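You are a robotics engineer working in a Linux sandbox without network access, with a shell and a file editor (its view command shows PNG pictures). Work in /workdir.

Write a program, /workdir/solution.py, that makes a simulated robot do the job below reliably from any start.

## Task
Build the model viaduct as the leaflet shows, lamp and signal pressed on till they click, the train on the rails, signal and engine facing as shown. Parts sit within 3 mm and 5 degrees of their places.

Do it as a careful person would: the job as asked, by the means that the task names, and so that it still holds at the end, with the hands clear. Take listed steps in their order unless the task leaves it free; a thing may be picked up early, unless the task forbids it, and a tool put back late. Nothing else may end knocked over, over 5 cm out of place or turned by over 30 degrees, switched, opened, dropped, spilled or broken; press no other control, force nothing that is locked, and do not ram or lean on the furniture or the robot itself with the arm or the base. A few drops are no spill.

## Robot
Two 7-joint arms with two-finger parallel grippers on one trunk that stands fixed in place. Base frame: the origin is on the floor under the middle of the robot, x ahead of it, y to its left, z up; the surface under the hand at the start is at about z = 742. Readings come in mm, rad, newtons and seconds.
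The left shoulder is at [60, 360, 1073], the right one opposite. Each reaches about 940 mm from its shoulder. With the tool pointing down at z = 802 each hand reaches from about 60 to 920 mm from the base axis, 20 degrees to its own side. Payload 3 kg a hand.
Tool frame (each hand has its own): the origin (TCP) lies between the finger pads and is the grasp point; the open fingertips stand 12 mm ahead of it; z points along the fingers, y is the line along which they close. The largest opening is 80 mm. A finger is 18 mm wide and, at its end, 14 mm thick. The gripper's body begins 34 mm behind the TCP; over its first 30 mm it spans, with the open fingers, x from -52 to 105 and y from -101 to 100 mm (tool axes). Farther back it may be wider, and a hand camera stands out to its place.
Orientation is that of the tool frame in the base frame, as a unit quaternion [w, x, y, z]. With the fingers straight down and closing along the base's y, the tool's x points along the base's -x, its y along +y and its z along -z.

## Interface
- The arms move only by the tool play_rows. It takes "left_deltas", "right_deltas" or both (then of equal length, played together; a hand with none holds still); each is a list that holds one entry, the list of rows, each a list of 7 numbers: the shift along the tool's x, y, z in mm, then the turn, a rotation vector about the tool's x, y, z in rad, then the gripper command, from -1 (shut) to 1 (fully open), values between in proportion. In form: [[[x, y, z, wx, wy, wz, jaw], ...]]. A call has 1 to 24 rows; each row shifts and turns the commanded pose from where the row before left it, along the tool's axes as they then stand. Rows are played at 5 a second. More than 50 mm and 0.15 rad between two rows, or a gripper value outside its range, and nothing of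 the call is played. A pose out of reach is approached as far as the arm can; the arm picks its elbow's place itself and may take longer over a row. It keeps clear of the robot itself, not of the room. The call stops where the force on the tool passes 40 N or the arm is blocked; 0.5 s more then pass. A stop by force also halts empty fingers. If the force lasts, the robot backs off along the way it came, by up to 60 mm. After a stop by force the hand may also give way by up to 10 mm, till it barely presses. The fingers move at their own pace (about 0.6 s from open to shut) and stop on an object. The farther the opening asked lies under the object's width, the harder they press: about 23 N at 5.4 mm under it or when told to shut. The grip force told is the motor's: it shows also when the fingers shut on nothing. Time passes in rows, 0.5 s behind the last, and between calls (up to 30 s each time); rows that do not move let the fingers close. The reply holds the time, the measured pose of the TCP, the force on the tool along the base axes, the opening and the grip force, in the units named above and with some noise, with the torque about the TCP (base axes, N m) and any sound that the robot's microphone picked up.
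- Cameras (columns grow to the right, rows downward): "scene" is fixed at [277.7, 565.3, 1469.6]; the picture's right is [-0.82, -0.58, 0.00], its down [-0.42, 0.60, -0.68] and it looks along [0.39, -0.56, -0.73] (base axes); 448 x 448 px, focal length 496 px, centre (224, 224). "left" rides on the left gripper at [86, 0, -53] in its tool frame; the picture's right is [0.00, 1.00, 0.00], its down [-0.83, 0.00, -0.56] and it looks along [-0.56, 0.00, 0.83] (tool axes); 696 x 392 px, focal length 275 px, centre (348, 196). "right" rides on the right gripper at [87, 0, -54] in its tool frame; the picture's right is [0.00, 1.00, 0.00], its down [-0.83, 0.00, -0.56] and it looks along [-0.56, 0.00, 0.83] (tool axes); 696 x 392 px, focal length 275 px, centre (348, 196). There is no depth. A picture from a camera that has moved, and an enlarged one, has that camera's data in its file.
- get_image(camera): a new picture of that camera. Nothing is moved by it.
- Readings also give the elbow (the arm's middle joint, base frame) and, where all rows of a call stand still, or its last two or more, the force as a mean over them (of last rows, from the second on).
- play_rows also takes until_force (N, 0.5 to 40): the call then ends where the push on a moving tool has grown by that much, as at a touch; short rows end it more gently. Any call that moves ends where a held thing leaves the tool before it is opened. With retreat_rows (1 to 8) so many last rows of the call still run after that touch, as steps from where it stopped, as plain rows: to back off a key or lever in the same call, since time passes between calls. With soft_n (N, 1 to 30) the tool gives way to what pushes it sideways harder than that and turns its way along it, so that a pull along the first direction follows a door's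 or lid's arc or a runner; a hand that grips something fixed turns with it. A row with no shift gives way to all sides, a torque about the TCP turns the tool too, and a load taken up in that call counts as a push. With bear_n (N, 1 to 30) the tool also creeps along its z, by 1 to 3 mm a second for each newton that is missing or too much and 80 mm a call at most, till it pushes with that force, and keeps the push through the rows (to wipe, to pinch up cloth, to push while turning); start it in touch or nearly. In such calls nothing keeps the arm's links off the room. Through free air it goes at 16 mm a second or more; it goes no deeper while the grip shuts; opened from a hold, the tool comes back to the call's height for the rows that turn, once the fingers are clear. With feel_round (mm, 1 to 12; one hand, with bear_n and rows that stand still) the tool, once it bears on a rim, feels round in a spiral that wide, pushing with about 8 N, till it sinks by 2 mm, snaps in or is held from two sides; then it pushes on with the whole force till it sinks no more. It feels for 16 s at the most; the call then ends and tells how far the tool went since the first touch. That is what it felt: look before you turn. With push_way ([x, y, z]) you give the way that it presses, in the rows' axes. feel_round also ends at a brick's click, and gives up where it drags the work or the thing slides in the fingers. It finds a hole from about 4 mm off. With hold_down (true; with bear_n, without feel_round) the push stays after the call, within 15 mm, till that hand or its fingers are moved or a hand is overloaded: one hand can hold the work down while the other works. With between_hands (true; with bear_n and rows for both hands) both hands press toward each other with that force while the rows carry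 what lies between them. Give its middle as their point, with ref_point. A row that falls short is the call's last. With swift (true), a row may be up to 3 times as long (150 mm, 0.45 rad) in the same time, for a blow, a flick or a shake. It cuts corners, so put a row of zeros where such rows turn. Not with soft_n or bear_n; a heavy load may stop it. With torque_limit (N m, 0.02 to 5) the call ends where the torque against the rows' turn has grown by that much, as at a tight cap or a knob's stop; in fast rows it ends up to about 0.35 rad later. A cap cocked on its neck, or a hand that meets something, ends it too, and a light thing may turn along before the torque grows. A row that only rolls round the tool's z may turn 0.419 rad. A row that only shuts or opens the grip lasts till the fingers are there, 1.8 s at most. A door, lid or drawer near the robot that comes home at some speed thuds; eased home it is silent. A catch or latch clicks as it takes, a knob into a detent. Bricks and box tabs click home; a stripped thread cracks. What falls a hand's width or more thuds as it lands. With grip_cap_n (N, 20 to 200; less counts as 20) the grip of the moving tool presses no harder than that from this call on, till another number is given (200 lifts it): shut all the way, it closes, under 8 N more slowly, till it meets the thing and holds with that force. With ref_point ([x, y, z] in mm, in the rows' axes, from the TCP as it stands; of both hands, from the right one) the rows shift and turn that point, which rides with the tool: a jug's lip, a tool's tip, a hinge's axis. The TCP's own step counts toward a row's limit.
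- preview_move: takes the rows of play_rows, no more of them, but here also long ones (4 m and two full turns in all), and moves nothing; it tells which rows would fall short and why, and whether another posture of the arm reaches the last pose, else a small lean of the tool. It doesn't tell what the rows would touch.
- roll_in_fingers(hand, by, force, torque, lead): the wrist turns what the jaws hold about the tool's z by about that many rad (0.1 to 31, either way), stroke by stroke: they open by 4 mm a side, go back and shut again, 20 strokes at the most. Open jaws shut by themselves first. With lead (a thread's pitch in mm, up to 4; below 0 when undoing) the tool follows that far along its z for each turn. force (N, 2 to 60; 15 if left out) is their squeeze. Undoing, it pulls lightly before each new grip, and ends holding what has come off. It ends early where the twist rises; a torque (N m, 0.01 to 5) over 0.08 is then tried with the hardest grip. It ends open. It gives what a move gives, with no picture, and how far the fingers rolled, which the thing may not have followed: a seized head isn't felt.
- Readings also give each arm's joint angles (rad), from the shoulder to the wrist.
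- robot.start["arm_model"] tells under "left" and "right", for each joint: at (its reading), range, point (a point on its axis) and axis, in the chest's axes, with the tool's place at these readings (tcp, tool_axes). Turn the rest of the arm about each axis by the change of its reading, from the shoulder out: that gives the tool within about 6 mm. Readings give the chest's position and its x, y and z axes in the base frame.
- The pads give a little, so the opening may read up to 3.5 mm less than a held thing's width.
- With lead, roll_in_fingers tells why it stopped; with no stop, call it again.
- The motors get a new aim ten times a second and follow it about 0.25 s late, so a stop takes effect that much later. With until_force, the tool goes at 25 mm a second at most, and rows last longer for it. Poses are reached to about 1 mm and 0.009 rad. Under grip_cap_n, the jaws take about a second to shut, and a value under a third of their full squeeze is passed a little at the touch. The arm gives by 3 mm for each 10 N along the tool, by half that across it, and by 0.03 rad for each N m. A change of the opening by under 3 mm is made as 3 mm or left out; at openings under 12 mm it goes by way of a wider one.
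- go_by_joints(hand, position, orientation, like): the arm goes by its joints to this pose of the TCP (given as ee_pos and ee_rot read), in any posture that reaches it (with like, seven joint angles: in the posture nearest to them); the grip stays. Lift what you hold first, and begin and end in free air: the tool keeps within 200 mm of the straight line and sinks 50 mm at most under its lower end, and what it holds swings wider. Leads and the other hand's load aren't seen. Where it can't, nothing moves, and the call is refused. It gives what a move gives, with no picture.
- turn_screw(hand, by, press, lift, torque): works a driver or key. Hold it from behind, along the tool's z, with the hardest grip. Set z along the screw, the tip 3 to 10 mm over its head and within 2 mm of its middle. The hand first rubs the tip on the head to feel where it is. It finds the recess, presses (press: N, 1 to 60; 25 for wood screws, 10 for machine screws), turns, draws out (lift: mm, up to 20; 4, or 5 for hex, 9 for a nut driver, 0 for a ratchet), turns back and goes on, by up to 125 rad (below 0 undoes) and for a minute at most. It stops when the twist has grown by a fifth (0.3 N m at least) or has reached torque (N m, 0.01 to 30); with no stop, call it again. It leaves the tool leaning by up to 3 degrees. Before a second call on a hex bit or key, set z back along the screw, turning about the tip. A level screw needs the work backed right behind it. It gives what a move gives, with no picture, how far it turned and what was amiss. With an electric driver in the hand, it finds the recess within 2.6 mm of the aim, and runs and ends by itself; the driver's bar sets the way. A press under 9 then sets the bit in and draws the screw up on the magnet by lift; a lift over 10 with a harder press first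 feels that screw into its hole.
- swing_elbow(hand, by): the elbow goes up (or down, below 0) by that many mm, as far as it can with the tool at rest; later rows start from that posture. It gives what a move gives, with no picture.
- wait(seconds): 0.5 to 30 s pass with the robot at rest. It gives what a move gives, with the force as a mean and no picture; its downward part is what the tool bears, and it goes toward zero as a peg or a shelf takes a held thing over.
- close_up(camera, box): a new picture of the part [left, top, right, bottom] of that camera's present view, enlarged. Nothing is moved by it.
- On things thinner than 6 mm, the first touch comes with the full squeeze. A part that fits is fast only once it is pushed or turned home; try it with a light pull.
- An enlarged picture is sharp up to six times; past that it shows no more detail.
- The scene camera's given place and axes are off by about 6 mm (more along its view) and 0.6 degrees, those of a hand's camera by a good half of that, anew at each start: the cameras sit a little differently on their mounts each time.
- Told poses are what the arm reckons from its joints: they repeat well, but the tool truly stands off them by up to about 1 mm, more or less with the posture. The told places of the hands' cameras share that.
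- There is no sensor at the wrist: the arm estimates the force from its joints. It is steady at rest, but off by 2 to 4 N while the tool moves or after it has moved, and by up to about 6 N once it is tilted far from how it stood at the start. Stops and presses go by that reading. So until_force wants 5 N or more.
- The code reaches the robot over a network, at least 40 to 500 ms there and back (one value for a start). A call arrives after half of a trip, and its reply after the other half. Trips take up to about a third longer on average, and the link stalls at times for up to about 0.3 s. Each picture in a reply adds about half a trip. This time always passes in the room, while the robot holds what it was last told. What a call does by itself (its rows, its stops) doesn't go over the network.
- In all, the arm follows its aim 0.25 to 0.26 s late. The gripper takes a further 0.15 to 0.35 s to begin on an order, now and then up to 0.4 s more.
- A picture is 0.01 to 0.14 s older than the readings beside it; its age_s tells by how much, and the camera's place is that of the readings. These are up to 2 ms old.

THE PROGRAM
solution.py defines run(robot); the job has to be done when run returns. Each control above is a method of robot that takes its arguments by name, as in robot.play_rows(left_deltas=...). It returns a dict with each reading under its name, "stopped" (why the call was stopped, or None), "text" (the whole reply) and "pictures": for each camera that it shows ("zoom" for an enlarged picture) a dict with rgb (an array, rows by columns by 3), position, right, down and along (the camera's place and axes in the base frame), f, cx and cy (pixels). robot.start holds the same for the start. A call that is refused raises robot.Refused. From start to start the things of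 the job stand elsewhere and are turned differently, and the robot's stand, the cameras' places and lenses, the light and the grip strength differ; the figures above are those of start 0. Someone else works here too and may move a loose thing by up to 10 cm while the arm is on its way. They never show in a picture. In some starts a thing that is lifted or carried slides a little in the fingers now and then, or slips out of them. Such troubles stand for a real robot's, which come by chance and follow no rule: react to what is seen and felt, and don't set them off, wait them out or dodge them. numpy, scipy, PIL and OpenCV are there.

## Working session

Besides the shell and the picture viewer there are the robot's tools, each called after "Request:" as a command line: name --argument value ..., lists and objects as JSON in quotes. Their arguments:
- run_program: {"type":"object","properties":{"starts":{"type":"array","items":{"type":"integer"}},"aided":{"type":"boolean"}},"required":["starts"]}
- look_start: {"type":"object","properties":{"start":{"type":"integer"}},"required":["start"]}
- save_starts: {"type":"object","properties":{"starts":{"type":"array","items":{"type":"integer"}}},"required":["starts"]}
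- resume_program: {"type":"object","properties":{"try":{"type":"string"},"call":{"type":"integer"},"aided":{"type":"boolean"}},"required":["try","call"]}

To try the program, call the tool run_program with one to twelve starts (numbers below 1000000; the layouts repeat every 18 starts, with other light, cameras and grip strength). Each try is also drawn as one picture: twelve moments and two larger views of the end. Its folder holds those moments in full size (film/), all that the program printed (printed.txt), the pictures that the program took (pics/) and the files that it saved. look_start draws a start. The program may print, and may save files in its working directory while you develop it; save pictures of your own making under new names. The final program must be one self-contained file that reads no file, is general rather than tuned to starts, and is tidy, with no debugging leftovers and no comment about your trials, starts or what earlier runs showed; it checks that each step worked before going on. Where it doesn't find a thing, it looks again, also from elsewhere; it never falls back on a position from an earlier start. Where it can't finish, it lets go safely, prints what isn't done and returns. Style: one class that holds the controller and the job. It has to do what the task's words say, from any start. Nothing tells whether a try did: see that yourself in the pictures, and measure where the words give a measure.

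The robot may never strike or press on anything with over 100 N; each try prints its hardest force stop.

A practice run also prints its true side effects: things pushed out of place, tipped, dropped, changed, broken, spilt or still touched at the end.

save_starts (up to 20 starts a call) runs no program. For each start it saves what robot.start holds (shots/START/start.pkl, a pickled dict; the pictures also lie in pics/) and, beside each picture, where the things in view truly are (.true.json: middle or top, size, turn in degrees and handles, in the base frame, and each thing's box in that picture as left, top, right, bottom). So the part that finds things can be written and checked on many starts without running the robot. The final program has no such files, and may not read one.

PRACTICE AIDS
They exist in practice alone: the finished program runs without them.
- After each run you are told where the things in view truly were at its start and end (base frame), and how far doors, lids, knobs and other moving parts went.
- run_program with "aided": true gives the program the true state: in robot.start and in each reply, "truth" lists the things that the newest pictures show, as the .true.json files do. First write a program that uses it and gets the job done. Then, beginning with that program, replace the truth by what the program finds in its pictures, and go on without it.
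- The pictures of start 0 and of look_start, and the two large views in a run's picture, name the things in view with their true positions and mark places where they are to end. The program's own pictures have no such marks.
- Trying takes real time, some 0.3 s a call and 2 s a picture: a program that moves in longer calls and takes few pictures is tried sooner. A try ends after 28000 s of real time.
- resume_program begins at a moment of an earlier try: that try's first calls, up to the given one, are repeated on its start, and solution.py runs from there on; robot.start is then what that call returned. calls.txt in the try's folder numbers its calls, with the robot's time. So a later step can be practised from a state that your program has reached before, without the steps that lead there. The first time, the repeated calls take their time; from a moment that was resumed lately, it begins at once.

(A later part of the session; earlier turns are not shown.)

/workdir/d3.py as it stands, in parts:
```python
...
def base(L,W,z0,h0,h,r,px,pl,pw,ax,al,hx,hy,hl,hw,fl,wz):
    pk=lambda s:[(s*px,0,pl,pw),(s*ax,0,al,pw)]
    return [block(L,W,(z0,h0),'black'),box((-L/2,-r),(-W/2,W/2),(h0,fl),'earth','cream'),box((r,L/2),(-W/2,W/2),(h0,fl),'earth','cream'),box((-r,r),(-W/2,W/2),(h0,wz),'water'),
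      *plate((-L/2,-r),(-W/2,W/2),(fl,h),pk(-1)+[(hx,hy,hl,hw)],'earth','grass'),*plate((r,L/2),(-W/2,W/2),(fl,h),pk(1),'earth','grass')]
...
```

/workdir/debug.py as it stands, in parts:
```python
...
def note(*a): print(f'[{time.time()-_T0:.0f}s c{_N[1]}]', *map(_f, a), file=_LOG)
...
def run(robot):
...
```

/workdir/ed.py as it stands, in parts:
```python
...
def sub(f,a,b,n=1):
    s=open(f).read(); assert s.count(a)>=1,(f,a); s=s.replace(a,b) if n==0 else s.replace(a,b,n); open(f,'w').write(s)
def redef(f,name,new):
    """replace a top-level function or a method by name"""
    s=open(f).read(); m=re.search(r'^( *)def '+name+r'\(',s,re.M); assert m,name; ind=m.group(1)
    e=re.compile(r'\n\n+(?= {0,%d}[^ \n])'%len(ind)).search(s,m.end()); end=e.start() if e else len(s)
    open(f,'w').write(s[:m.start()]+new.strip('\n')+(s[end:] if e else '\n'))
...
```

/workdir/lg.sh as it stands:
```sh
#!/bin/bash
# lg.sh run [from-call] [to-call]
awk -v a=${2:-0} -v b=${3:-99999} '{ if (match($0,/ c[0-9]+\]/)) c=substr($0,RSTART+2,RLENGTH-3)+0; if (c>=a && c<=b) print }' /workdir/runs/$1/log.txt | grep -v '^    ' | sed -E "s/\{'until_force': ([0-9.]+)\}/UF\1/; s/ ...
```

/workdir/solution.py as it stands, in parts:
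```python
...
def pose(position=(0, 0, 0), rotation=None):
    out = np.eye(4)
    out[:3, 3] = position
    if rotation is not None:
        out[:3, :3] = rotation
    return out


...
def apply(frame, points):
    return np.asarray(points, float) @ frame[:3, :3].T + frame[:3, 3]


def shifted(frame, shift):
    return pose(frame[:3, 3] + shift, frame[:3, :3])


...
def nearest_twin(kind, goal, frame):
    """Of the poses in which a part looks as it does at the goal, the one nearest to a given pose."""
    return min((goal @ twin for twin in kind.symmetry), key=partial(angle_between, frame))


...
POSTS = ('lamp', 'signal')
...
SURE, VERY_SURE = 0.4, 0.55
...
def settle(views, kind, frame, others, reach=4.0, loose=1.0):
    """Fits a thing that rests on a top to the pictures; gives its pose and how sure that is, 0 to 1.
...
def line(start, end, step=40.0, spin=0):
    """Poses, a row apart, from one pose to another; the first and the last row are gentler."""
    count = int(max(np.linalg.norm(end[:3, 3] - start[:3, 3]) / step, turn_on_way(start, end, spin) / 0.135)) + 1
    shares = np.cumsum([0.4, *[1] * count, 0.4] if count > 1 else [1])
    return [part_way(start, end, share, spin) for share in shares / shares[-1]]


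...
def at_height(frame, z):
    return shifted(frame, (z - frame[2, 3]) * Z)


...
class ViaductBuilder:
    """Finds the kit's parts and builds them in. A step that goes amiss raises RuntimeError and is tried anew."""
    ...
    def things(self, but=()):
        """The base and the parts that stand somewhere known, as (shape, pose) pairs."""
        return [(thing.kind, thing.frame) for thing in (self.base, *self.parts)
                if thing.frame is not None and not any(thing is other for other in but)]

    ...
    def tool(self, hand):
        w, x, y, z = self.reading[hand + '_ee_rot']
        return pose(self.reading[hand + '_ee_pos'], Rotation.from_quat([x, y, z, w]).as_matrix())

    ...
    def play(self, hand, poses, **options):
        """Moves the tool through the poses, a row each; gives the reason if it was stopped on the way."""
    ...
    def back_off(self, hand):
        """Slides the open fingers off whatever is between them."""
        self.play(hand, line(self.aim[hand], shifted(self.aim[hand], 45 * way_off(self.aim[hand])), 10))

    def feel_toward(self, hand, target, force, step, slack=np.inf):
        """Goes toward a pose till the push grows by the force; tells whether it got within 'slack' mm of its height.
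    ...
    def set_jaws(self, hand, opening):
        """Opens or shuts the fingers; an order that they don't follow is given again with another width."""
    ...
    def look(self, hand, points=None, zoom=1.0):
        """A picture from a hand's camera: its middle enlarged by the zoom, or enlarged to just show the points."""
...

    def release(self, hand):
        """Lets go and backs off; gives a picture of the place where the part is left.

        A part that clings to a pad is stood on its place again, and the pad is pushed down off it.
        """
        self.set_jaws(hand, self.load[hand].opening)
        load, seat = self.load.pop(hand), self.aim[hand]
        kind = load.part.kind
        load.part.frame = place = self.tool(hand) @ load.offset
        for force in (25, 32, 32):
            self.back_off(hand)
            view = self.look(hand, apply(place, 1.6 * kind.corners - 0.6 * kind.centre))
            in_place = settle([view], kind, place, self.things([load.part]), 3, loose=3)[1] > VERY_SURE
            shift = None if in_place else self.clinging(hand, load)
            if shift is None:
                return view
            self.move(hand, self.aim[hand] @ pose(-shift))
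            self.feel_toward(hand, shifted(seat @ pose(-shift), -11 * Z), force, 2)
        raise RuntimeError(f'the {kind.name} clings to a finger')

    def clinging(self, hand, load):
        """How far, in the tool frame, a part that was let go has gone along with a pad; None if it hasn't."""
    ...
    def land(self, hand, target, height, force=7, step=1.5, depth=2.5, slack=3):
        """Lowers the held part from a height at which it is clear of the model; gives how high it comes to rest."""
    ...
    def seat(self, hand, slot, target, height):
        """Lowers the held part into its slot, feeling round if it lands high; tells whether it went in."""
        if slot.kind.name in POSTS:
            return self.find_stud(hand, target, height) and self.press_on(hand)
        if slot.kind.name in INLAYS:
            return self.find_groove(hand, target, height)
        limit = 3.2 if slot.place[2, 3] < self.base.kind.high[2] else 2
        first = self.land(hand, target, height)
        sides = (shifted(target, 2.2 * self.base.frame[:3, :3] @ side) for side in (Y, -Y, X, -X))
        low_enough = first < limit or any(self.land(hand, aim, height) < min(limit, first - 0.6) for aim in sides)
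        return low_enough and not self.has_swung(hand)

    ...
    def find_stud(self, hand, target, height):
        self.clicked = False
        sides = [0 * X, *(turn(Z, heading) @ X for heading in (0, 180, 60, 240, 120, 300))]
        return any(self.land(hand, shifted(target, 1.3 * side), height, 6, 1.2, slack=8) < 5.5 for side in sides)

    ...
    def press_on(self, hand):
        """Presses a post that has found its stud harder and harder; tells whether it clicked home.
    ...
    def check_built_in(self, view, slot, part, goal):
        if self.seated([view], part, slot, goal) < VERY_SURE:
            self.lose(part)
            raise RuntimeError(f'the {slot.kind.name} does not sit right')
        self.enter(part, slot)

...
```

```bash
cd /workdir && for r in 043 044 045 046; do echo == $r; cat runs/${r}_start98/printed.txt | cut -c1-230 | tail -22; done
```

```text
== 043
start 0 44.9 [0.2, 0.26, 0.7] in slot 0.24 [ 689.7 -118.2  923.7] [1.5, -0.4, -1.4]
shut 1 35.9 [0.64, 0.64, 0.63] in slot 0.22 [ 689.5 -118.7  923.3] [-1.5, 0.4, -0.2]
landed 2 35.9 [0.72, 0.73, 0.73] in slot 0.88 [ 690.6 -119.   835.4] [0.4, 0.2, 2.7]
open 3 44.9 [0.17, 0.2, 0.28] in slot 0.43 [ 691.1 -119.1  835.1] [-0.1, 0.2, 3.6]
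off 4 44.9 [0.2, 0.28, 0.69] in slot 0.2 [ 689.7 -119.3  877.2] [-0.3, 0.5, -1.1]
== 044
start 0 44.9 [0.2, 0.28, 0.68] in slot 0.22 [ 689.7 -118.2  923.7] [1.5, -0.4, -1.4]
shut 1 35.9 [0.64, 0.64, 0.64] in slot 0.27 [ 689.4 -118.8  923.4] [-2.5, 0.0, -1.1]
landed 2 35.9 [0.74, 0.72, 0.73] in slot 0.81 [ 690.4 -117.9  835.2] [0.4, -0.6, 1.0]
open 3 44.9 [0.16, 0.3, 0.37] in slot 0.78 [ 690.3 -117.9  835. ] [-0.3, -0.9, 2.8]
wide 4 52.7 [0.11, 0.17, 0.33] in slot 0.33 [ 690.  -117.8  834.7] [0.0, -0.5, 0.1]
off 5 52.9 [0.17, 0.15, 0.57] in slot 0.16 [ 690.3 -118.6  879.9] [-1.1, -0.1, -0.9]
== 045
start 0 44.9 [0.19, 0.29, 0.68] in slot 0.23 [ 689.7 -118.2  923.7] [1.5, -0.4, -1.4]
shut 1 35.9 [0.63, 0.63, 0.63] in slot 0.29 [ 689.4 -118.8  923.4] [-1.1, 0.1, 0.3]
landed 2 35.9 [0.72, 0.72, 0.73] in slot 0.87 [ 690.4 -118.2  835.1] [-0.1, -0.4, 1.9]
open 3 44.9 [0.23, 0.29, 0.4] in slot 0.8 [ 690.2 -118.1  834.9] [0.1, -0.4, 2.2]
pushed 4 44.9 [0.16, 0.26, 0.29] in slot 0.45 [ 691.2 -118.6  834.7] [0.0, 0.9, 6.5]
off 5 44.9 [0.25, 0.23, 0.66] in slot 0.18 [ 690.  -118.6  874.8] [0.0, 0.1, -1.9]
== 046
start 0 44.9 [0.18, 0.28, 0.68] in slot 0.23 [ 689.7 -118.2  923.7] [1.5, -0.4, -1.4]
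shut 1 35.9 [0.63, 0.63, 0.63] in slot 0.29 [ 689.4 -118.8  923.4] [-1.1, 0.1, 0.1]
landed 2 35.9 [0.74, 0.72, 0.72] in slot 0.85 [ 690.2 -118.1  835.1] [-0.1, -0.2, 1.8]
open 3 44.9 [0.23, 0.29, 0.39] in slot 0.8 [ 690.1 -118.   835. ] [-0.2, -0.1, 3.0]
pushed 4 4 44.9 [0.24, 0.27, 0.35] in slot 0.48 [ 691.1 -118.5  834.7] [-0.3, 1.2, 7.8]
pushed 7 5 45.1 [0.2, 0.25, 0.28] in slot 0.4 [ 692.5 -118.4  834.3] [0.4, 2.1, 12.0]
pushed 10 6 44.9 [0.17, 0.25, 0.21] in slot 0.46 [ 690.4 -118.1  824.3] [0.2, 0.3, -1.9]
off 7 44.9 [0.09, 0.11, 0.09] in slot 0.88 [ 689.9 -118.7  870.1] [0.7, 1.5, -0.7]
```

```bash
cd /workdir && cat ed.py && cat > e86.py <<'EOF'
from ed import *
redef(J,'release','''    def release(self, hand):
        """Lets go and backs off; gives a picture of the place where the part is left.

        A part that clings to a pad is stood on its place again, and the pad is pressed down off it.
        """
        self.set_jaws(hand, self.load[hand].opening)
        load, seat = self.load.pop(hand), self.aim[hand]
        kind = load.part.kind
        load.part.frame = place = self.tool(hand) @ load.offset
        for _ in range(4):
            self.back_off(hand)
            view = self.look(hand, apply(place, 1.6 * kind.corners - 0.6 * kind.centre))
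            in_place = settle([view], kind, place, self.things([load.part]), 3, loose=3)[1] > VERY_SURE
            shift = None if in_place else self.clinging(hand, load)
            if shift is None:
                return view
            self.clicked = False
            self.land(hand, seat @ pose(-shift), 20)
            self.press_down(hand, 0 * X, most=4)
        raise RuntimeError(f'the {kind.name} clings to a finger')
''')
redef(J,'press_on','''    def press_down(self, hand, inward, most=np.inf):
        """Presses harder and harder, leaning a little inward, till there is a click or the tool sinks by 'most' mm."""
        touch, start, lean = self.tool(hand)[:3, 3], self.aim[hand], np.zeros(3)
        for depth in range(4, 30, 3):
            sunk = touch[2] - self.tool(hand)[2, 3]
            if self.clicked or sunk > most or np.linalg.norm(self.reading[hand + '_force']) > 33:
                break
            lean += 0.7 * (touch + 0.4 * inward - self.tool(hand)[:3, 3]) * (1, 1, 0) + 0.4 * inward
            lean /= max(1, np.linalg.norm(lean) / (0.4 * depth))
            self.feel_toward(hand, shifted(start, lean - depth * Z), 25, 1.2)
            note('press', depth, lean, (self.tool(hand)[:3, 3] - touch) @ self.base.frame[:3, :3]) #D
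        self.play(hand, line(self.aim[hand], at_height(start, self.tool(hand)[2, 3] - 0.5), 4))
        note('pressed', self.clicked, self.tool(hand)[2, 3] - touch[2]) #D
        return self.clicked
''')
sub(J,'''        """Lowers the held part into its slot, feeling round if it lands high; tells whether it went in."""
        if slot.kind.name in POSTS:
            return self.find_stud(hand, target, height) and self.press_on(hand)
''','''        """Lowers the held part into its slot, feeling round if it lands high; tells whether it went in.

        The studs for the posts stand outside the deck's supports, so that push leans toward the model's middle.
        """
        if slot.kind.name in POSTS:
            return self.find_stud(hand, target, height) and self.press_down(hand, -self.base.frame[:3, 1])
''')
EOF
python e86.py && cat > p62.py <<'EOF'
import sys,subprocess
print(subprocess.run('python build.py resume 042_start98 240',shell=True,capture_output=True,text=True).stdout)
open('solution.py','a').write('''
def _probe(self):
    hand='left'; kind=self.kit['arch']; slot=self.slots[6]; _N[1]=236
    part=[p for p in self.parts if p.kind is kind and p.frame is None][0]; part.last_seen=None
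    off=pose((-23.92,-0.45,28.82),Rotation.from_matrix([[1,0,-.008],[0,-1,.007],[-.008,-.007,-1]]).as_matrix())
    self.aim[hand]=pose((689.7,-117.5,833.0),self.aim[hand][:3,:3]); self.opening[hand]=0
    self.load[hand]=SimpleNamespace(part=part,width=36,opening=45,offset=off)
    goal=nearest_twin(kind,self.base.frame@slot.place,self.aim[hand]@off)
    def build():
        self.check_built_in(self.release(hand),slot,part,goal); print('built in')
    self.build=build
    _run0(self)
_run0=ViaductBuilder.run
ViaductBuilder.run=_probe
''')
EOF
python p62.py; W=220 ./lg.sh 047_start98 230 262; tail -30 debug.py
```

```text
import re
def sub(f,a,b,n=1):
    s=open(f).read(); assert s.count(a)>=1,(f,a); s=s.replace(a,b) if n==0 else s.replace(a,b,n); open(f,'w').write(s)
def redef(f,name,new):
    """replace a top-level function or a method by name"""
    s=open(f).read(); m=re.search(r'^( *)def '+name+r'\(',s,re.M); assert m,name; ind=m.group(1)
    e=re.compile(r'\n\n+(?= {0,%d}[^ \n])'%len(ind)).search(s,m.end()); end=e.start() if e else len(s)
    open(f,'w').write(s[:m.start()]+new.strip('\n')+(s[end:] if e else '\n'))
H,S,K,T,F,A,G,J=('src/'+n+'.py' for n in ('00_head','10_solids','20_kit','30_fit','35_find','40_arm','50_grasp','60_job'))
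resume at call 240
2725 lines

[c236] state 111
[c237] play l 1 t=573 [ 691. -117.8 835.1] err [ 1.3 -0.3 2.1] 0.49 F [-1.5, 0.4, 6.0] gap 44.90 el 1131 
[c238] play l 7 t=575 [ 689.7 -118.5 878.2] err [ 0.3 -1. 0.2] 0.28 F [-0.5, 1.1, -0.9] gap 44.90 el 1153 
[c240] clinging? v1 arch 0.70 0.23
[c241] play l 1 UF10 t=576 [ 685.6 -117.9 878.5] err [0.5 0.2 0.4] 0.38 F [-0.9, 0.5, -0.4] gap 44.90 el 1161 
[c242] play l 24 UF25 t=582 [ 685.9 -117.3 835.1] err [0.7 0.4 1.1] 0.38 F [1.5, -0.3, 2.1] gap 44.90 el 1140 
[c243] play l 7 UF25 t=584 [ 689.5 -117.5 833.8] err [ 4.2 0.1 11.8] 1.26 F [1.7, 2.3, 16.7] gap 45.10 el 1139 
[c244] play l 7 t=586 [ 685.4 -117. 867.3] err [0.4 0.7 0.3] 0.28 F [0.0, 0.5, -0.1] gap 44.90 el 1157 
[c246] clinging? v3 arch 0.74 0.27
[c247] play l 1 UF10 t=588 [ 681.4 -117.1 867.5] err [0.7 0.4 0.4] 0.38 F [0.6, -0.6, -0.3] gap 44.90 el 1161 
[c248] play l 24 UF32 t=593 [ 689.7 -118.1 834.1] err [ 4.5 -0.5 11.4] 1.28 F [2.7, 2.5, 14.4] gap 45.30 el 1135 
[c249] play l 7 t=595 [ 685.8 -118. 868.4] err [ 0.9 -0.3 0.7] 0.28 F [0.3, 0.2, -0.8] gap 44.90 el 1155 
[c251] clinging? v5 arch 0.63 0.24
[c252] play l 1 UF10 t=597 [ 682. -118. 867.4] err [ 1.2 -0.1 -0.6] 0.28 F [0.4, 0.0, -0.2] gap 44.90 el 1159 
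[c253] play l 24 UF32 t=602 [ 690.2 -118.7 834. ] err [ 5.2 -1. 9.4] 1.28 F [3.4, 3.9, 14.1] gap 45.30 el 1134 
[c253] MISHAP the arch clings to a finger
[c254] play l 7 t=604 [ 686.4 -119.1 869.3] err [ 1.7 -1.4 -0.3] 0.28 F [0.3, -0.1, -1.1] gap 44.90 el 1154 
[c255] play l 19 t=609 [ 379. 478. 1060.7] err [-1. -2. 0.7] 0.51 F [1.9, -0.4, 0.1] gap 44.90 el 1373 
[c256] play r 12 t=612 [ 630.2 -117.9 1004.9] err [ 0.9 0.7 -0.3] 0.15 F [0.2, -1.5, -0.5] gap 44.60 el 1331 
[c258] play r 14 t=616 [ 690.4 -132.8 1011.8] err [0.3 0.1 0.1] 0.17 F [-0.2, 1.2, -0.3] gap 44.60 el 1296 
[c260] play r 14 t=620 [ 695. -118.7 1012.8] err [-0. 0.1 0.7] 0.14 F [-0.1, 0.2, -0.9] gap 44.60 el 1337 
[c261] model v7 <687.1,-71.9,742.9 yaw-88.5 tilt0.1> 0.73 <687.1,-71.9,742.9 yaw-88.5 tilt0.1> 0.68 <687.1,-71.9,742.9 yaw-88.5 tilt0.1> 0.63
[c261] review engine 0.42 <802.5,-68.4,742.7 yaw8.0 tilt4.6>
[c261] review wagon 0.39 <768.7,-271.2,744.9 yaw35.1 tilt2.3>
[c261] review lamp 0.60 <770.0,-382.3,750.1 yaw104.3 tilt94.2>
[c261] review parapet 0.59 <691.3,-306.4,742.5 yaw67.8 tilt0.2>
[c261] review parapet 0.61 <853.2,-357.3,742.5 yaw2.0 tilt2.0>
[c261] built v8 arch 0.49 <685.2,-1.7,806.8 yaw-88.2 tilt0.3> d [ 0.2 0.2 -0.1] [0.2 0.3 0.3]
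[c261] built v7 arch 0.07 <688.0,-142.3,806.3 yaw91.4 tilt3.1> d [ 0.2 -0.7 -0.7] [ 0.7 3.1 -0.1]
[c261] review arch 0.06 <689.4,-142.5,806.4 yaw90.8 tilt0.6>
[c261] built v6 hut 0.46 <641.3,-4.4,753.1 yaw-88.6 tilt0.7> d [ 0.1 -1.1 0.3] [-0.7 -0. -0.1]
[c261] built v8 pier 0.61 <687.5,-106.5,753.9 yaw-88.5 tilt0.6> d [-0.5 0.1 1. ] [ 0.5 -0.1 -0. ]
[c261] built v7 abutment 0.52 <689.5,-179.3,753.7 yaw-88.1 tilt0.4> d [-0.6 -0.2 0.8] [-0.3 -0.2 0.4]
[c262] play r 24 t=633 [ 692.1 -62.9 1009. ] err [-0.4 0.3 -0.4] 0.20 F [0.2, -0.7, -2.1] gap 44.60 el 1309 
    _REC.append(dict(what='state', call=_N[1], blob=pickle.dumps(st))); note('state', resource.getrusage(resource.RUSAGE_SELF).ru_maxrss // 1024)
def _restore(robot):
    import base64, zlib
    st = pickle.loads(zlib.decompress(base64.b64decode(_STATE[1]))); _N[1] = _STATE[0]
    robot.start = st.pop('start')
    for p in robot.start['pictures'].values(): p['rgb'] = np.zeros(p['rgb'], np.uint8)
    self = ViaductBuilder(robot); self.base.frame = st.pop('base')
    for p, (frame, slot, seen, early, *more) in zip(self.parts, st.pop('parts')):
        p.frame, p.last_seen, p.early_moves = frame, seen, early; p.pressed = bool(more and more[0])
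        if slot is not None: p.slot = self.slots[slot]; p.slot.part = p
    vars(self).update(st); self.survey = lambda: None
    self.run()
_STATE = None
_TRUTH = [None]
class _Robot:
    def __init__(s, r): s._r = r; s.start = r.start; s.Refused = r.Refused
    def __getattr__(s, name):
        def call(**k):
            _N[1] += 1; out = getattr(s._r, name)(**k); _TRUTH[0] = out.get('truth'); return out
        return call
_run = run
def run(robot):
    try: (_restore if _STATE else _run)(_Robot(robot))
    except Exception:
        note(traceback.format_exc()); print('CRASH', traceback.format_exc()[-300:])
    finally:
        for r in _REC:
            if r.get('raw'): r['camera'] = r['camera'] @ _SELF[0].mount_error[r['hand']]
        note('rss', resource.getrusage(resource.RUSAGE_SELF).ru_maxrss // 1024, 'cpu', time.process_time())
        pickle.dump(_REC, open('rec.pkl', 'wb'))
```

Request:
resume_program --try "042_start98" --call 236

```text
start 98: the program ran to its end; ended at 620 s after 28 calls; force stops 0; side effects: none; picture: runs/048_start98/film.png
truly, at the start (base frame, mm): scenic river base middle [687.0, -72.0, 750.0], turned -88.0 degrees; tall brick abutment middle [826.0, 270.0, 789.0], turned -125.0 degrees; brick pier middle [784.0, 175.0, 771.0], turned -43.0 degrees; long brick parapet middle [692.0, -307.0, 751.0], turned -112.0 degrees; tall brick abutment middle [697.0, 125.0, 789.0], turned 70.0 degrees; brick pier middle [746.0, 247.0, 771.0], turned 59.0 degrees; long brick parapet middle [853.0, -358.0, 751.0], turned -178.0 degrees; brick arch middle [574.0, 259.0, 762.0], turned -84.0 degrees; brick arch middle [516.0, 165.0, 761.0], turned 147.0 degrees; brick arch middle [655.0, 220.0, 762.0], turned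 -44.0 degrees; viaduct deck middle [572.0, -105.0, 753.0], turned 88.0 degrees; railway track middle [525.0, -355.0, 748.0], turned -113.0 degrees; model steam engine middle [802.0, -70.0, 762.0], turned 8.0 degrees; model coal wagon middle [770.0, -273.0, 756.0], turned 35.0 degrees; model lineside hut middle [635.0, 124.0, 757.0], turned 29.0 degrees; model lamp post middle [777.0, -406.0, 748.0], turned -75.0 degrees
truly, at the end (base frame, mm): scenic river base middle [687.0, -72.0, 750.0], turned -88.0 degrees; tall brick abutment middle [685.0, 34.0, 799.0], turned 91.0 degrees; brick pier middle [687.0, -37.0, 781.0], turned -89.0 degrees; long brick parapet middle [692.0, -307.0, 751.0], turned -112.0 degrees; tall brick abutment middle [690.0, -178.0, 799.0], turned -88.0 degrees; brick pier middle [688.0, -107.0, 781.0], turned -89.0 degrees; long brick parapet middle [853.0, -358.0, 751.0], turned -178.0 degrees; brick arch middle [689.0, -143.0, 826.0], turned -89.0 degrees; brick arch middle [686.0, -2.0, 826.0], turned -88.0 degrees; brick arch middle [655.0, 220.0, 762.0], turned -44.0 degrees; viaduct deck middle [405.0, -150.0, 751.0], turned -90.0 degrees; railway track middle [525.0, -355.0, 748.0], turned -113.0 degrees; model steam engine middle [802.0, -70.0, 762.0], turned 8.0 degrees; model coal wagon middle [770.0, -273.0, 756.0], turned 35.0 degrees; model lineside hut middle [642.0, -4.0, 767.0], turned -88.0 degrees; model lamp post middle [777.0, -406.0, 748.0], turned -75.0 degrees
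built in
```

```bash
cd /workdir && W=220 ./lg.sh 048_start98 230 300
```

```text
[c237] play l 1 t=573 [ 690.8 -117.6 834.9] err [ 1.1 -0.1 1.9] 0.49 F [-0.8, 1.1, 4.8] gap 44.90 el 1132 
[c238] play l 7 t=575 [ 689.9 -118.3 879.2] err [ 0. -0.8 0.2] 0.28 F [-0.6, 1.2, -0.5] gap 44.90 el 1153 
[c240] clinging? v1 arch 0.64 0.23
[c241] play l 6 UF10 t=577 [ 685.9 -117.9 851.9] err [ 0.2 -0.2 -0.6] 0.28 F [-0.5, 0.7, -1.2] gap 44.90 el 1148 
[c242] play l 17 UF7 t=581 [ 686.4 -118.4 834.9] err [ 0.7 -0.7 3.4] 0.62 F [-0.7, 1.2, 5.1] gap 44.90 el 1138 
[c243] play l 1 UF7 t=582 [ 686.3 -118.4 834.9] err [ 0.6 -0.7 3.4] 0.62 F [-0.6, 1.0, 4.9] gap 44.90 el 1139 
[c243] landed 0.93
[c244] play l 6 UF25 t=584 [ 687.6 -118.5 834.6] err [ 1.9 -0.8 7.1] 0.87 F [-1.0, 3.3, 10.2] gap 44.90 el 1138 
[c244] press 4 [0. 0. 0.] [ 0.1 1.3 -0.3]
[c245] play l 5 UF25 t=586 [ 687.5 -118.6 834.4] err [ 2.7 -1. 9.9] 1.12 F [-0.7, 1.5, 12.9] gap 44.90 el 1139 
[c245] press 7 [-0.9 0.1 0. ] [ 0.2 1.2 -0.5]
[c246] play l 5 UF25 t=588 [ 688.1 -118.7 834.2] err [ 4.2 -1.2 12.7] 1.44 F [0.2, 2.0, 16.6] gap 45.10 el 1139 
[c246] press 10 [-1.8 0.2 0. ] [ 0.3 1.8 -0.7]
[c247] play l 5 UF25 t=589 [ 688.2 -118.6 834.1] err [ 5.5 -1.3 15.6] 1.67 F [0.9, 2.8, 20.5] gap 45.10 el 1140 
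[c247] press 13 [-3. 0.4 0. ] [ 0.2 1.9 -0.8]
[c248] play l 5 UF25 t=591 [ 686.9 -118.8 834.1] err [ 5.5 -1.7 18.6] 1.99 F [1.9, 2.4, 25.0] gap 45.30 el 1143 
[c248] press 16 [-4.3 0.6 0. ] [ 0.4 0.6 -0.8]
[c249] play l 5 UF25 t=592 [ 688.5 -118.9 833.8] err [ 7.6 -2.1 21.3] 2.32 F [3.9, 2.4, 27.7] gap 45.30 el 1142 
[c249] press 19 [-4.8 0.8 0. ] [ 0.6 2.2 -1.1]
[c250] play l 5 UF25 t=594 [ 687.4 -118.6 833.5] err [ 8. -2.1 24. ] 2.63 F [4.4, 2.6, 33.8] gap 45.50 el 1145 
[c250] press 22 [-6.3 1.2 0. ] [ 0.2 1.1 -1.4]
[c251] play l 9 t=596 [ 685.6 -118.5 834.8] err [-0.1 -0.8 1.8] 0.49 F [-0.5, 0.2, 3.3] gap 44.90 el 1139 
[c251] pressed False -0.10
[c252] play l 7 t=599 [ 685.8 -118.4 878.5] err [ 0.4 -0.4 -0.4] 0.28 F [1.6, 0.3, 0.1] gap 44.90 el 1158 
[c254] clinging? v3 arch 0.65 0.23
[c255] play l 6 UF10 t=601 [ 686. -118.5 852.6] err [ 0.3 -0.8 0.1] 0.28 F [-0.4, 0.6, 1.2] gap 44.90 el 1147 
[c256] play l 17 UF7 t=605 [ 686. -118.6 831.7] err [ 0.3 -0.9 0.2] 0.28 F [0.4, 0.9, 1.2] gap 44.90 el 1135 
[c256] landed -2.27
[c257] play l 6 UF25 t=607 [ 686.2 -118.5 828. ] err [ 0.5 -0.8 0.5] 0.28 F [-0.5, 0.0, 0.9] gap 44.90 el 1132 
[c257] press 4 [0. 0. 0.] [-0.1 0.2 -3.7]
[c258] play l 5 UF25 t=609 [ 686.3 -118.6 825.4] err [ 0.7 -0.8 0.9] 0.28 F [0.9, 0.0, 0.4] gap 44.90 el 1131 
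[c258] press 7 [-0.1 -0.1 0. ] [ 0. 0.3 -6.3]
[c259] play l 1 t=610 [ 686.3 -118.6 825.6] err [ 0.6 -0.9 0.7] 0.28 F [0.9, 0.1, 0.4] gap 44.90 el 1131 
[c259] pressed False -6.10
[c260] play l 7 t=612 [ 685.7 -118.9 870.8] err [ 0. -0.8 0.6] 0.28 F [-0.1, 0.5, 0.4] gap 44.90 el 1155 
[c261] built v4 arch 0.89 <689.3,-143.1,806.0 yaw91.2 tilt0.3> d [-0.6 -1. -0.2] [ 0.3 -0.2 -0.2]
[c262] play l 7 t=614 [ 686. -119.1 916.2] err [ 0.6 -0.7 0.8] 0.28 F [0.9, -0.1, -1.3] gap 44.90 el 1172 
[c263] play l 7 t=616 [ 684.9 -119.7 961.5] err [-0.5 -1. 0.8] 0.28 F [-1.3, 1.5, 0.7] gap 44.90 el 1184 
[c264] play l 18 t=620 [ 378.1 478.3 1061.1] err [-1.9 -1.7 1.1] 0.20 F [-1.3, -0.5, 0.4] gap 44.90 el 1372 
[c264] rss 123 cpu 1.53
```

```bash
cd /workdir && python reflow.py; rm -rf src_048; cp -r src src_048; python build.py final && python lint.py | tail -3; python build.py; cat chk.sh; cat judge.py
```

```text
2636 lines
unused local mishap in build
unused globals {'run'}
unused methods {'run', '__init__'} unknown attrs set()
2725 lines
#!/bin/bash
for r in runs/$1_*; do b=$(basename $r); echo -n "$b: "; W=200 ./lg.sh $b | awk '/PLAN/{k=$3} /landed/{if (k!=o) printf "| %s ", substr(k,1,3); o=k; printf "%.1f ", $3} /pressed/{printf "(%s) ", $3}'; echo; W=150 ./lg.sh $b | grep -E 'MISHAP|leant|Error|passed|closely'; done
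"""judge.py < pasted 'truly, at the end' lines: errors of each listed part against its place on the base"""
import re,sys,numpy as np
P={'tall brick abutment':[((-106,0,49),180),((106,0,49),0)],'brick pier':[((-35,0,31),None),((35,0,31),None)],'model lineside hut':[((-70,-44,17),None)],
'brick arch':[((x,0,76),None) for x in(-70,0,70)],'viaduct deck':[((0,0,102),0)],'railway track':[((0,0,108),None)],'long brick parapet':[((0,y,110),None) for y in(-21.5,21.5)],
'model lamp post':[((-103,21.5,131),'any')],'model railway signal':[((99,21.5,132),0)],'model coal wagon':[((-36,0,125),None)],'model steam engine':[((36,0,131),0)]}
for l in sys.stdin:
    T=[(n.strip(),np.array(eval(p)),float(a)) for n,p,a in re.findall(r'([a-z ]+) middle (\[[^\]]+\]), turned (-?[\d.]+)',l)]
    if not T: continue
    _,b,ba=[t for t in T if 'base' in t[0]][0]; c,s=np.cos(np.radians(ba)),np.sin(np.radians(ba)); R=np.array([[c,s,0],[-s,c,0],[0,0,1]]); out=[]
    for n,p,a in T:
        if n not in P: continue
        q=R@(p-b); e,h=min(((np.linalg.norm(q-at),h) for at,h in P[n]),key=lambda x:x[0])
        da=0 if h=='any' else (a-ba+90)%180-90 if h is None else (a-ba-h+180)%360-180
        out.append((e,da,n.split()[-1]))
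    print(len(out),'worst mm %.1f %s'%(max(out)[0],max(out)[2]),'worst deg %.0f'%max(abs(o[1]) for o in out))
```

Request:
run_program --starts '[101,102,103,104,105,106,107]'

```text
start 101: the program ran to its end; ended at 1198 s after 599 calls; force stops 0; side effects: none; picture: runs/049_start101/film.png
truly, at the start (base frame, mm): scenic river base middle [685.0, 95.0, 750.0], turned -95.0 degrees; tall brick abutment middle [664.0, 299.0, 789.0], turned -167.0 degrees; brick pier middle [735.0, 304.0, 771.0], turned -170.0 degrees; long brick parapet middle [605.0, -68.0, 751.0], turned 0.0 degrees; tall brick abutment middle [803.0, 287.0, 789.0], turned -146.0 degrees; brick pier middle [768.0, 388.0, 771.0], turned -71.0 degrees; long brick parapet middle [639.0, -200.0, 751.0], turned -28.0 degrees; brick arch middle [511.0, 430.0, 762.0], turned 71.0 degrees; brick arch middle [572.0, 354.0, 762.0], turned 0.0 degrees; brick arch middle [680.0, 383.0, 762.0], turned -46.0 degrees; viaduct deck middle [563.0, 85.0, 753.0], turned -90.0 degrees; railway track middle [511.0, -192.0, 747.0], turned -101.0 degrees; model steam engine middle [808.0, -295.0, 761.0], turned -113.0 degrees; model coal wagon middle [803.0, -113.0, 756.0], turned -99.0 degrees; model lineside hut middle [796.0, -52.0, 757.0], turned -126.0 degrees; model lamp post middle [575.0, -106.0, 748.0], turned 118.0 degrees
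truly, at the end (base frame, mm): scenic river base middle [686.0, 94.0, 750.0], turned -95.0 degrees; tall brick abutment middle [677.0, -11.0, 799.0], turned -95.0 degrees; brick pier middle [683.0, 59.0, 781.0], turned 85.0 degrees; long brick parapet middle [665.0, 95.0, 860.0], turned -94.0 degrees; tall brick abutment middle [695.0, 200.0, 799.0], turned 85.0 degrees; brick pier middle [689.0, 130.0, 781.0], turned -95.0 degrees; long brick parapet middle [708.0, 92.0, 860.0], turned 86.0 degrees; brick arch middle [686.0, 94.0, 826.0], turned 85.0 degrees; brick arch middle [681.0, 24.0, 826.0], turned -95.0 degrees; viaduct deck middle [686.0, 94.0, 852.0], turned -94.0 degrees; railway track middle [686.0, 94.0, 858.0], turned -94.0 degrees; model steam engine middle [683.0, 57.0, 881.0], turned -94.0 degrees; model coal wagon middle [688.0, 129.0, 875.0], turned -94.0 degrees; model lineside hut middle [648.0, 168.0, 767.0], turned -95.0 degrees; model lamp post middle [715.0, 195.0, 881.0], turned 85.0 degrees; model railway signal middle [700.0, -7.0, 882.0], turned -94.0 degrees

start 102: the program ran to its end; ended at 1139 s after 541 calls; force stops 0; side effects: none; picture: runs/049_start102/film.png
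truly, at the start (base frame, mm): scenic river base middle [735.0, 5.0, 750.0], turned -90.0 degrees; tall brick abutment middle [515.0, 302.0, 755.0], turned 5.0 degrees; brick pier middle [750.0, 322.0, 771.0], turned -126.0 degrees; long brick parapet middle [665.0, -266.0, 751.0], turned -93.0 degrees; tall brick abutment middle [691.0, 185.0, 789.0], turned 136.0 degrees; brick pier middle [788.0, 253.0, 771.0], turned -101.0 degrees; long brick parapet middle [793.0, -234.0, 751.0], turned -4.0 degrees; brick arch middle [819.0, 184.0, 762.0], turned -5.0 degrees; brick arch middle [602.0, 208.0, 762.0], turned 126.0 degrees; brick arch middle [678.0, 273.0, 762.0], turned -96.0 degrees; viaduct deck middle [613.0, -16.0, 753.0], turned -94.0 degrees; railway track middle [608.0, -270.0, 748.0], turned -92.0 degrees; model steam engine middle [848.0, -162.0, 762.0], turned -47.0 degrees; model coal wagon middle [765.0, -371.0, 756.0], turned -103.0 degrees; model lineside hut middle [815.0, 337.0, 757.0], turned 94.0 degrees; model lamp post middle [830.0, -333.0, 748.0], turned 77.0 degrees
truly, at the end (base frame, mm): scenic river base middle [735.0, 5.0, 750.0], turned -90.0 degrees; tall brick abutment middle [737.0, -101.0, 799.0], turned -89.0 degrees; brick pier middle [735.0, 40.0, 781.0], turned 90.0 degrees; long brick parapet middle [757.0, 5.0, 860.0], turned -89.0 degrees; tall brick abutment middle [735.0, 111.0, 799.0], turned 90.0 degrees; brick pier middle [736.0, -30.0, 781.0], turned 90.0 degrees; long brick parapet middle [713.0, 5.0, 860.0], turned -89.0 degrees; brick arch middle [736.0, -65.0, 826.0], turned -89.0 degrees; brick arch middle [735.0, 5.0, 826.0], turned 91.0 degrees; brick arch middle [735.0, 75.0, 826.0], turned 90.0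 degrees; viaduct deck middle [735.0, 6.0, 852.0], turned -89.0 degrees; railway track middle [734.0, 5.0, 858.0], turned -89.0 degrees; model steam engine middle [735.0, -30.0, 881.0], turned -89.0 degrees; model coal wagon middle [734.0, 41.0, 875.0], turned -89.0 degrees; model lineside hut middle [691.0, 74.0, 767.0], turned 91.0 degrees; model lamp post middle [755.0, 109.0, 881.0], turned 91.0 degrees

start 103: the program ran to its end; ended at 1290 s after 589 calls; force stops 0; side effects: none; picture: runs/049_start103/film.png
truly, at the start (base frame, mm): scenic river base middle [642.0, 31.0, 750.0], turned -93.0 degrees; tall brick abutment middle [777.0, 396.0, 789.0], turned 108.0 degrees; brick pier middle [637.0, 399.0, 771.0], turned 79.0 degrees; long brick parapet middle [558.0, -230.0, 751.0], turned -89.0 degrees; tall brick abutment middle [769.0, 334.0, 789.0], turned 7.0 degrees; brick pier middle [719.0, 241.0, 771.0], turned -4.0 degrees; long brick parapet middle [657.0, -277.0, 751.0], turned -73.0 degrees; brick arch middle [517.0, 348.0, 762.0], turned -99.0 degrees; brick arch middle [593.0, 224.0, 762.0], turned 30.0 degrees; brick arch middle [622.0, 322.0, 762.0], turned -128.0 degrees; viaduct deck middle [520.0, 25.0, 753.0], turned -90.0 degrees; railway track middle [515.0, -216.0, 748.0], turned -90.0 degrees; model steam engine middle [752.0, 63.0, 762.0], turned 4.0 degrees; model coal wagon middle [804.0, -316.0, 755.0], turned 115.0 degrees; model lineside hut middle [691.0, 295.0, 757.0], turned 103.0 degrees; model lamp post middle [673.0, -149.0, 748.0], turned 133.0 degrees
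truly, at the end (base frame, mm): scenic river base middle [642.0, 31.0, 750.0], turned -93.0 degrees; tall brick abutment middle [637.0, -75.0, 799.0], turned -93.0 degrees; brick pier middle [644.0, 66.0, 781.0], turned 87.0 degrees; long brick parapet middle [665.0, 30.0, 860.0], turned -93.0 degrees; tall brick abutment middle [648.0, 137.0, 799.0], turned 87.0 degrees; brick pier middle [640.0, -4.0, 781.0], turned 87.0 degrees; long brick parapet middle [622.0, 32.0, 860.0], turned 87.0 degrees; brick arch middle [646.0, 101.0, 826.0], turned 87.0 degrees; brick arch middle [643.0, 31.0, 826.0], turned -93.0 degrees; brick arch middle [639.0, -39.0, 826.0], turned 87.0 degrees; viaduct deck middle [643.0, 31.0, 852.0], turned -93.0 degrees; railway track middle [643.0, 31.0, 858.0], turned -93.0 degrees; model steam engine middle [641.0, -5.0, 881.0], turned -93.0 degrees; model coal wagon middle [645.0, 67.0, 875.0], turned -93.0 degrees; model lineside hut middle [602.0, 103.0, 767.0], turned -93.0 degrees; model lamp post middle [670.0, 133.0, 881.0], turned 86.0 degrees

start 104: the program ran to its end; ended at 1121 s after 517 calls; force stops 0; side effects: none; picture: runs/049_start104/film.png
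truly, at the start (base frame, mm): scenic river base middle [718.0, -115.0, 750.0], turned -91.0 degrees; tall brick abutment middle [880.0, 234.0, 789.0], turned -121.0 degrees; brick pier middle [608.0, 128.0, 771.0], turned 136.0 degrees; long brick parapet middle [670.0, -355.0, 751.0], turned -87.0 degrees; tall brick abutment middle [758.0, 177.0, 789.0], turned 5.0 degrees; brick pier middle [721.0, 70.0, 771.0], turned 146.0 degrees; long brick parapet middle [700.0, -380.0, 751.0], turned -90.0 degrees; brick arch middle [582.0, 208.0, 762.0], turned 54.0 degrees; brick arch middle [816.0, 106.0, 762.0], turned -83.0 degrees; brick arch middle [689.0, 150.0, 762.0], turned -48.0 degrees; viaduct deck middle [598.0, -111.0, 753.0], turned -87.0 degrees; railway track middle [577.0, -347.0, 748.0], turned 62.0 degrees; model steam engine middle [833.0, -79.0, 762.0], turned 9.0 degrees; model coal wagon middle [769.0, -436.0, 756.0], turned 122.0 degrees; model lineside hut middle [790.0, 238.0, 757.0], turned -46.0 degrees; model lamp post middle [773.0, -371.0, 748.0], turned -131.0 degrees
truly, at the end (base frame, mm): scenic river base middle [718.0, -115.0, 750.0], turned -91.0 degrees; tall brick abutment middle [717.0, -221.0, 799.0], turned -91.0 degrees; brick pier middle [719.0, -80.0, 781.0], turned 89.0 degrees; long brick parapet middle [741.0, -116.0, 860.0], turned 89.0 degrees; tall brick abutment middle [719.0, -9.0, 799.0], turned 90.0 degrees; brick pier middle [718.0, -150.0, 781.0], turned 89.0 degrees; long brick parapet middle [697.0, -115.0, 860.0], turned 89.0 degrees; brick arch middle [719.0, -45.0, 826.0], turned -90.0 degrees; brick arch middle [719.0, -115.0, 826.0], turned -91.0 degrees; brick arch middle [718.0, -185.0, 826.0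], turned 89.0 degrees; viaduct deck middle [719.0, -116.0, 852.0], turned -91.0 degrees; railway track middle [719.0, -116.0, 858.0], turned 89.0 degrees; model steam engine middle [719.0, -152.0, 881.0], turned -91.0 degrees; model coal wagon middle [719.0, -80.0, 875.0], turned -91.0 degrees; model lineside hut middle [675.0, -45.0, 767.0], turned 89.0 degrees; model lamp post middle [742.0, -13.0, 881.0], turned 89.0 degrees

start 105: the program ran to its end; ended at 1345 s after 636 calls; force stops 0; side effects: none; picture: runs/049_start105/film.png
truly, at the start (base frame, mm): scenic river base middle [693.0, -65.0, 750.0], turned -90.0 degrees; tall brick abutment middle [766.0, 249.0, 789.0], turned -46.0 degrees; brick pier middle [603.0, 250.0, 771.0], turned -146.0 degrees; long brick parapet middle [619.0, -302.0, 751.0], turned -88.0 degrees; tall brick abutment middle [504.0, 273.0, 788.0], turned 13.0 degrees; brick pier middle [636.0, 150.0, 771.0], turned 160.0 degrees; long brick parapet middle [650.0, -330.0, 751.0], turned -90.0 degrees; brick arch middle [708.0, 120.0, 762.0], turned 176.0 degrees; brick arch middle [566.0, 137.0, 762.0], turned -98.0 degrees; brick arch middle [685.0, 233.0, 762.0], turned -99.0 degrees; viaduct deck middle [540.0, -42.0, 753.0], turned -109.0 degrees; railway track middle [550.0, -331.0, 748.0], turned -105.0 degrees; model steam engine middle [808.0, -354.0, 762.0], turned 58.0 degrees; model coal wagon middle [732.0, -293.0, 756.0], turned -26.0 degrees; model lineside hut middle [795.0, -3.0, 757.0], turned 177.0 degrees; model lamp post middle [702.0, -354.0, 748.0], turned 83.0 degrees
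truly, at the end (base frame, mm): scenic river base middle [693.0, -65.0, 750.0], turned -90.0 degrees; tall brick abutment middle [693.0, 41.0, 799.0], turned 90.0 degrees; brick pier middle [693.0, -100.0, 781.0], turned 90.0 degrees; long brick parapet middle [715.0, -63.0, 860.0], turned 90.0 degrees; tall brick abutment middle [693.0, -171.0, 799.0], turned -90.0 degrees; brick pier middle [693.0, -30.0, 781.0], turned 90.0 degrees; long brick parapet middle [673.0, -64.0, 860.0], turned -90.0 degrees; brick arch middle [693.0, -65.0, 826.0], turned 90.0 degrees; brick arch middle [693.0, 6.0, 826.0], turned -90.0 degrees; brick arch middle [693.0, -134.0, 826.0], turned -90.0 degrees; viaduct deck middle [694.0, -64.0, 852.0], turned -90.0 degrees; railway track middle [694.0, -64.0, 858.0], turned -90.0 degrees; model steam engine middle [694.0, -99.0, 881.0], turned -90.0 degrees; model coal wagon middle [694.0, -29.0, 875.0], turned 90.0 degrees; model lineside hut middle [649.0, 5.0, 767.0], turned -90.0 degrees; model lamp post middle [715.0, 39.0, 881.0], turned 90.0 degrees

start 106: the program ran to its end; ended at 2090 s after 703 calls; force stops 1, the hardest at 40 N; side effects: none; picture: runs/049_start106/film.png
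truly, at the start (base frame, mm): scenic river base middle [628.0, -70.0, 750.0], turned -92.0 degrees; tall brick abutment middle [746.0, 246.0, 789.0], turned 117.0 degrees; brick pier middle [681.0, 148.0, 771.0], turned 162.0 degrees; long brick parapet middle [558.0, -337.0, 751.0], turned -83.0 degrees; tall brick abutment middle [611.0, 112.0, 789.0], turned 19.0 degrees; brick pier middle [604.0, 277.0, 771.0], turned -77.0 degrees; long brick parapet middle [689.0, -268.0, 751.0], turned -179.0 degrees; brick arch middle [497.0, 292.0, 762.0], turned 21.0 degrees; brick arch middle [479.0, 140.0, 761.0], turned 6.0 degrees; brick arch middle [603.0, 196.0, 762.0], turned -117.0 degrees; viaduct deck middle [513.0, -65.0, 753.0], turned -90.0 degrees; railway track middle [503.0, -325.0, 748.0], turned -91.0 degrees; model steam engine middle [742.0, -114.0, 762.0], turned -58.0 degrees; model coal wagon middle [703.0, -401.0, 756.0], turned 107.0 degrees; model lineside hut middle [745.0, 182.0, 757.0], turned -104.0 degrees; model lamp post middle [747.0, -41.0, 748.0], turned 75.0 degrees
truly, at the end (base frame, mm): scenic river base middle [628.0, -70.0, 750.0], turned -92.0 degrees; tall brick abutment middle [631.0, 36.0, 799.0], turned 88.0 degrees; brick pier middle [627.0, -104.0, 781.0], turned 88.0 degrees; long brick parapet middle [558.0, -337.0, 751.0], turned -83.0 degrees; tall brick abutment middle [625.0, -176.0, 799.0], turned -92.0 degrees; brick pier middle [629.0, -35.0, 781.0], turned -92.0 degrees; long brick parapet middle [689.0, -268.0, 751.0], turned -179.0 degrees; brick arch middle [630.0, 1.0, 826.0], turned 88.0 degrees; brick arch middle [628.0, -69.0, 826.0], turned 89.0 degrees; brick arch middle [625.0, -139.0, 826.0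], turned 88.0 degrees; viaduct deck middle [526.0, -92.0, 753.0], turned -92.0 degrees; railway track middle [503.0, -325.0, 748.0], turned -91.0 degrees; model steam engine middle [403.0, -240.0, 760.0], turned -90.0 degrees; model coal wagon middle [703.0, -401.0, 756.0], turned 107.0 degrees; model lineside hut middle [586.0, 1.0, 767.0], turned -92.0 degrees; model railway signal middle [404.0, -60.0, 766.0], turned 0.0 degrees
Gave up: there is no way to take the deck to its place. Not built in: deck, track, parapet, parapet, lamp, signal, wagon, engine.

start 107: the program ran to its end; ended at 1388 s after 576 calls; force stops 0; side effects: none; picture: runs/049_start107/film.png
truly, at the start (base frame, mm): scenic river base middle [661.0, -132.0, 750.0], turned -94.0 degrees; tall brick abutment middle [741.0, 163.0, 789.0], turned 97.0 degrees; brick pier middle [809.0, 182.0, 771.0], turned -178.0 degrees; long brick parapet middle [557.0, -388.0, 751.0], turned -93.0 degrees; tall brick abutment middle [648.0, 216.0, 789.0], turned -91.0 degrees; brick pier middle [507.0, 169.0, 771.0], turned 24.0 degrees; long brick parapet middle [775.0, -286.0, 751.0], turned 91.0 degrees; brick arch middle [487.0, 70.0, 762.0], turned 158.0 degrees; brick arch middle [657.0, 70.0, 762.0], turned 54.0 degrees; brick arch middle [579.0, 162.0, 762.0], turned -82.0 degrees; viaduct deck middle [472.0, -133.0, 752.0], turned 111.0 degrees; railway track middle [507.0, -376.0, 748.0], turned -91.0 degrees; model steam engine middle [677.0, -334.0, 762.0], turned -14.0 degrees; model coal wagon middle [607.0, -440.0, 756.0], turned -10.0 degrees; model lineside hut middle [581.0, 87.0, 757.0], turned -102.0 degrees; model lamp post middle [760.0, -447.0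, 748.0], turned -7.0 degrees
truly, at the end (base frame, mm): scenic river base middle [661.0, -132.0, 750.0], turned -94.0 degrees; tall brick abutment middle [653.0, -239.0, 799.0], turned -94.0 degrees; brick pier middle [659.0, -168.0, 781.0], turned 86.0 degrees; long brick parapet middle [682.0, -135.0, 860.0], turned 86.0 degrees; tall brick abutment middle [669.0, -27.0, 799.0], turned 86.0 degrees; brick pier middle [664.0, -97.0, 781.0], turned -94.0 degrees; long brick parapet middle [639.0, -132.0, 860.0], turned -94.0 degrees; brick arch middle [666.0, -63.0, 826.0], turned 86.0 degrees; brick arch middle [661.0, -133.0, 826.0], turned -94.0 degrees; brick arch middle [656.0, -203.0, 826.0], turned -94.0 degrees; viaduct deck middle [661.0, -134.0, 852.0], turned -94.0 degrees; railway track middle [661.0, -134.0, 858.0], turned 86.0 degrees; model steam engine middle [659.0, -169.0, 881.0], turned -94.0 degrees; model coal wagon middle [664.0, -99.0, 875.0], turned 86.0 degrees; model lineside hut middle [622.0, -60.0, 767.0], turned 86.0 degrees; model lamp post middle [690.0, -33.0, 881.0], turned 86.0 degrees
```

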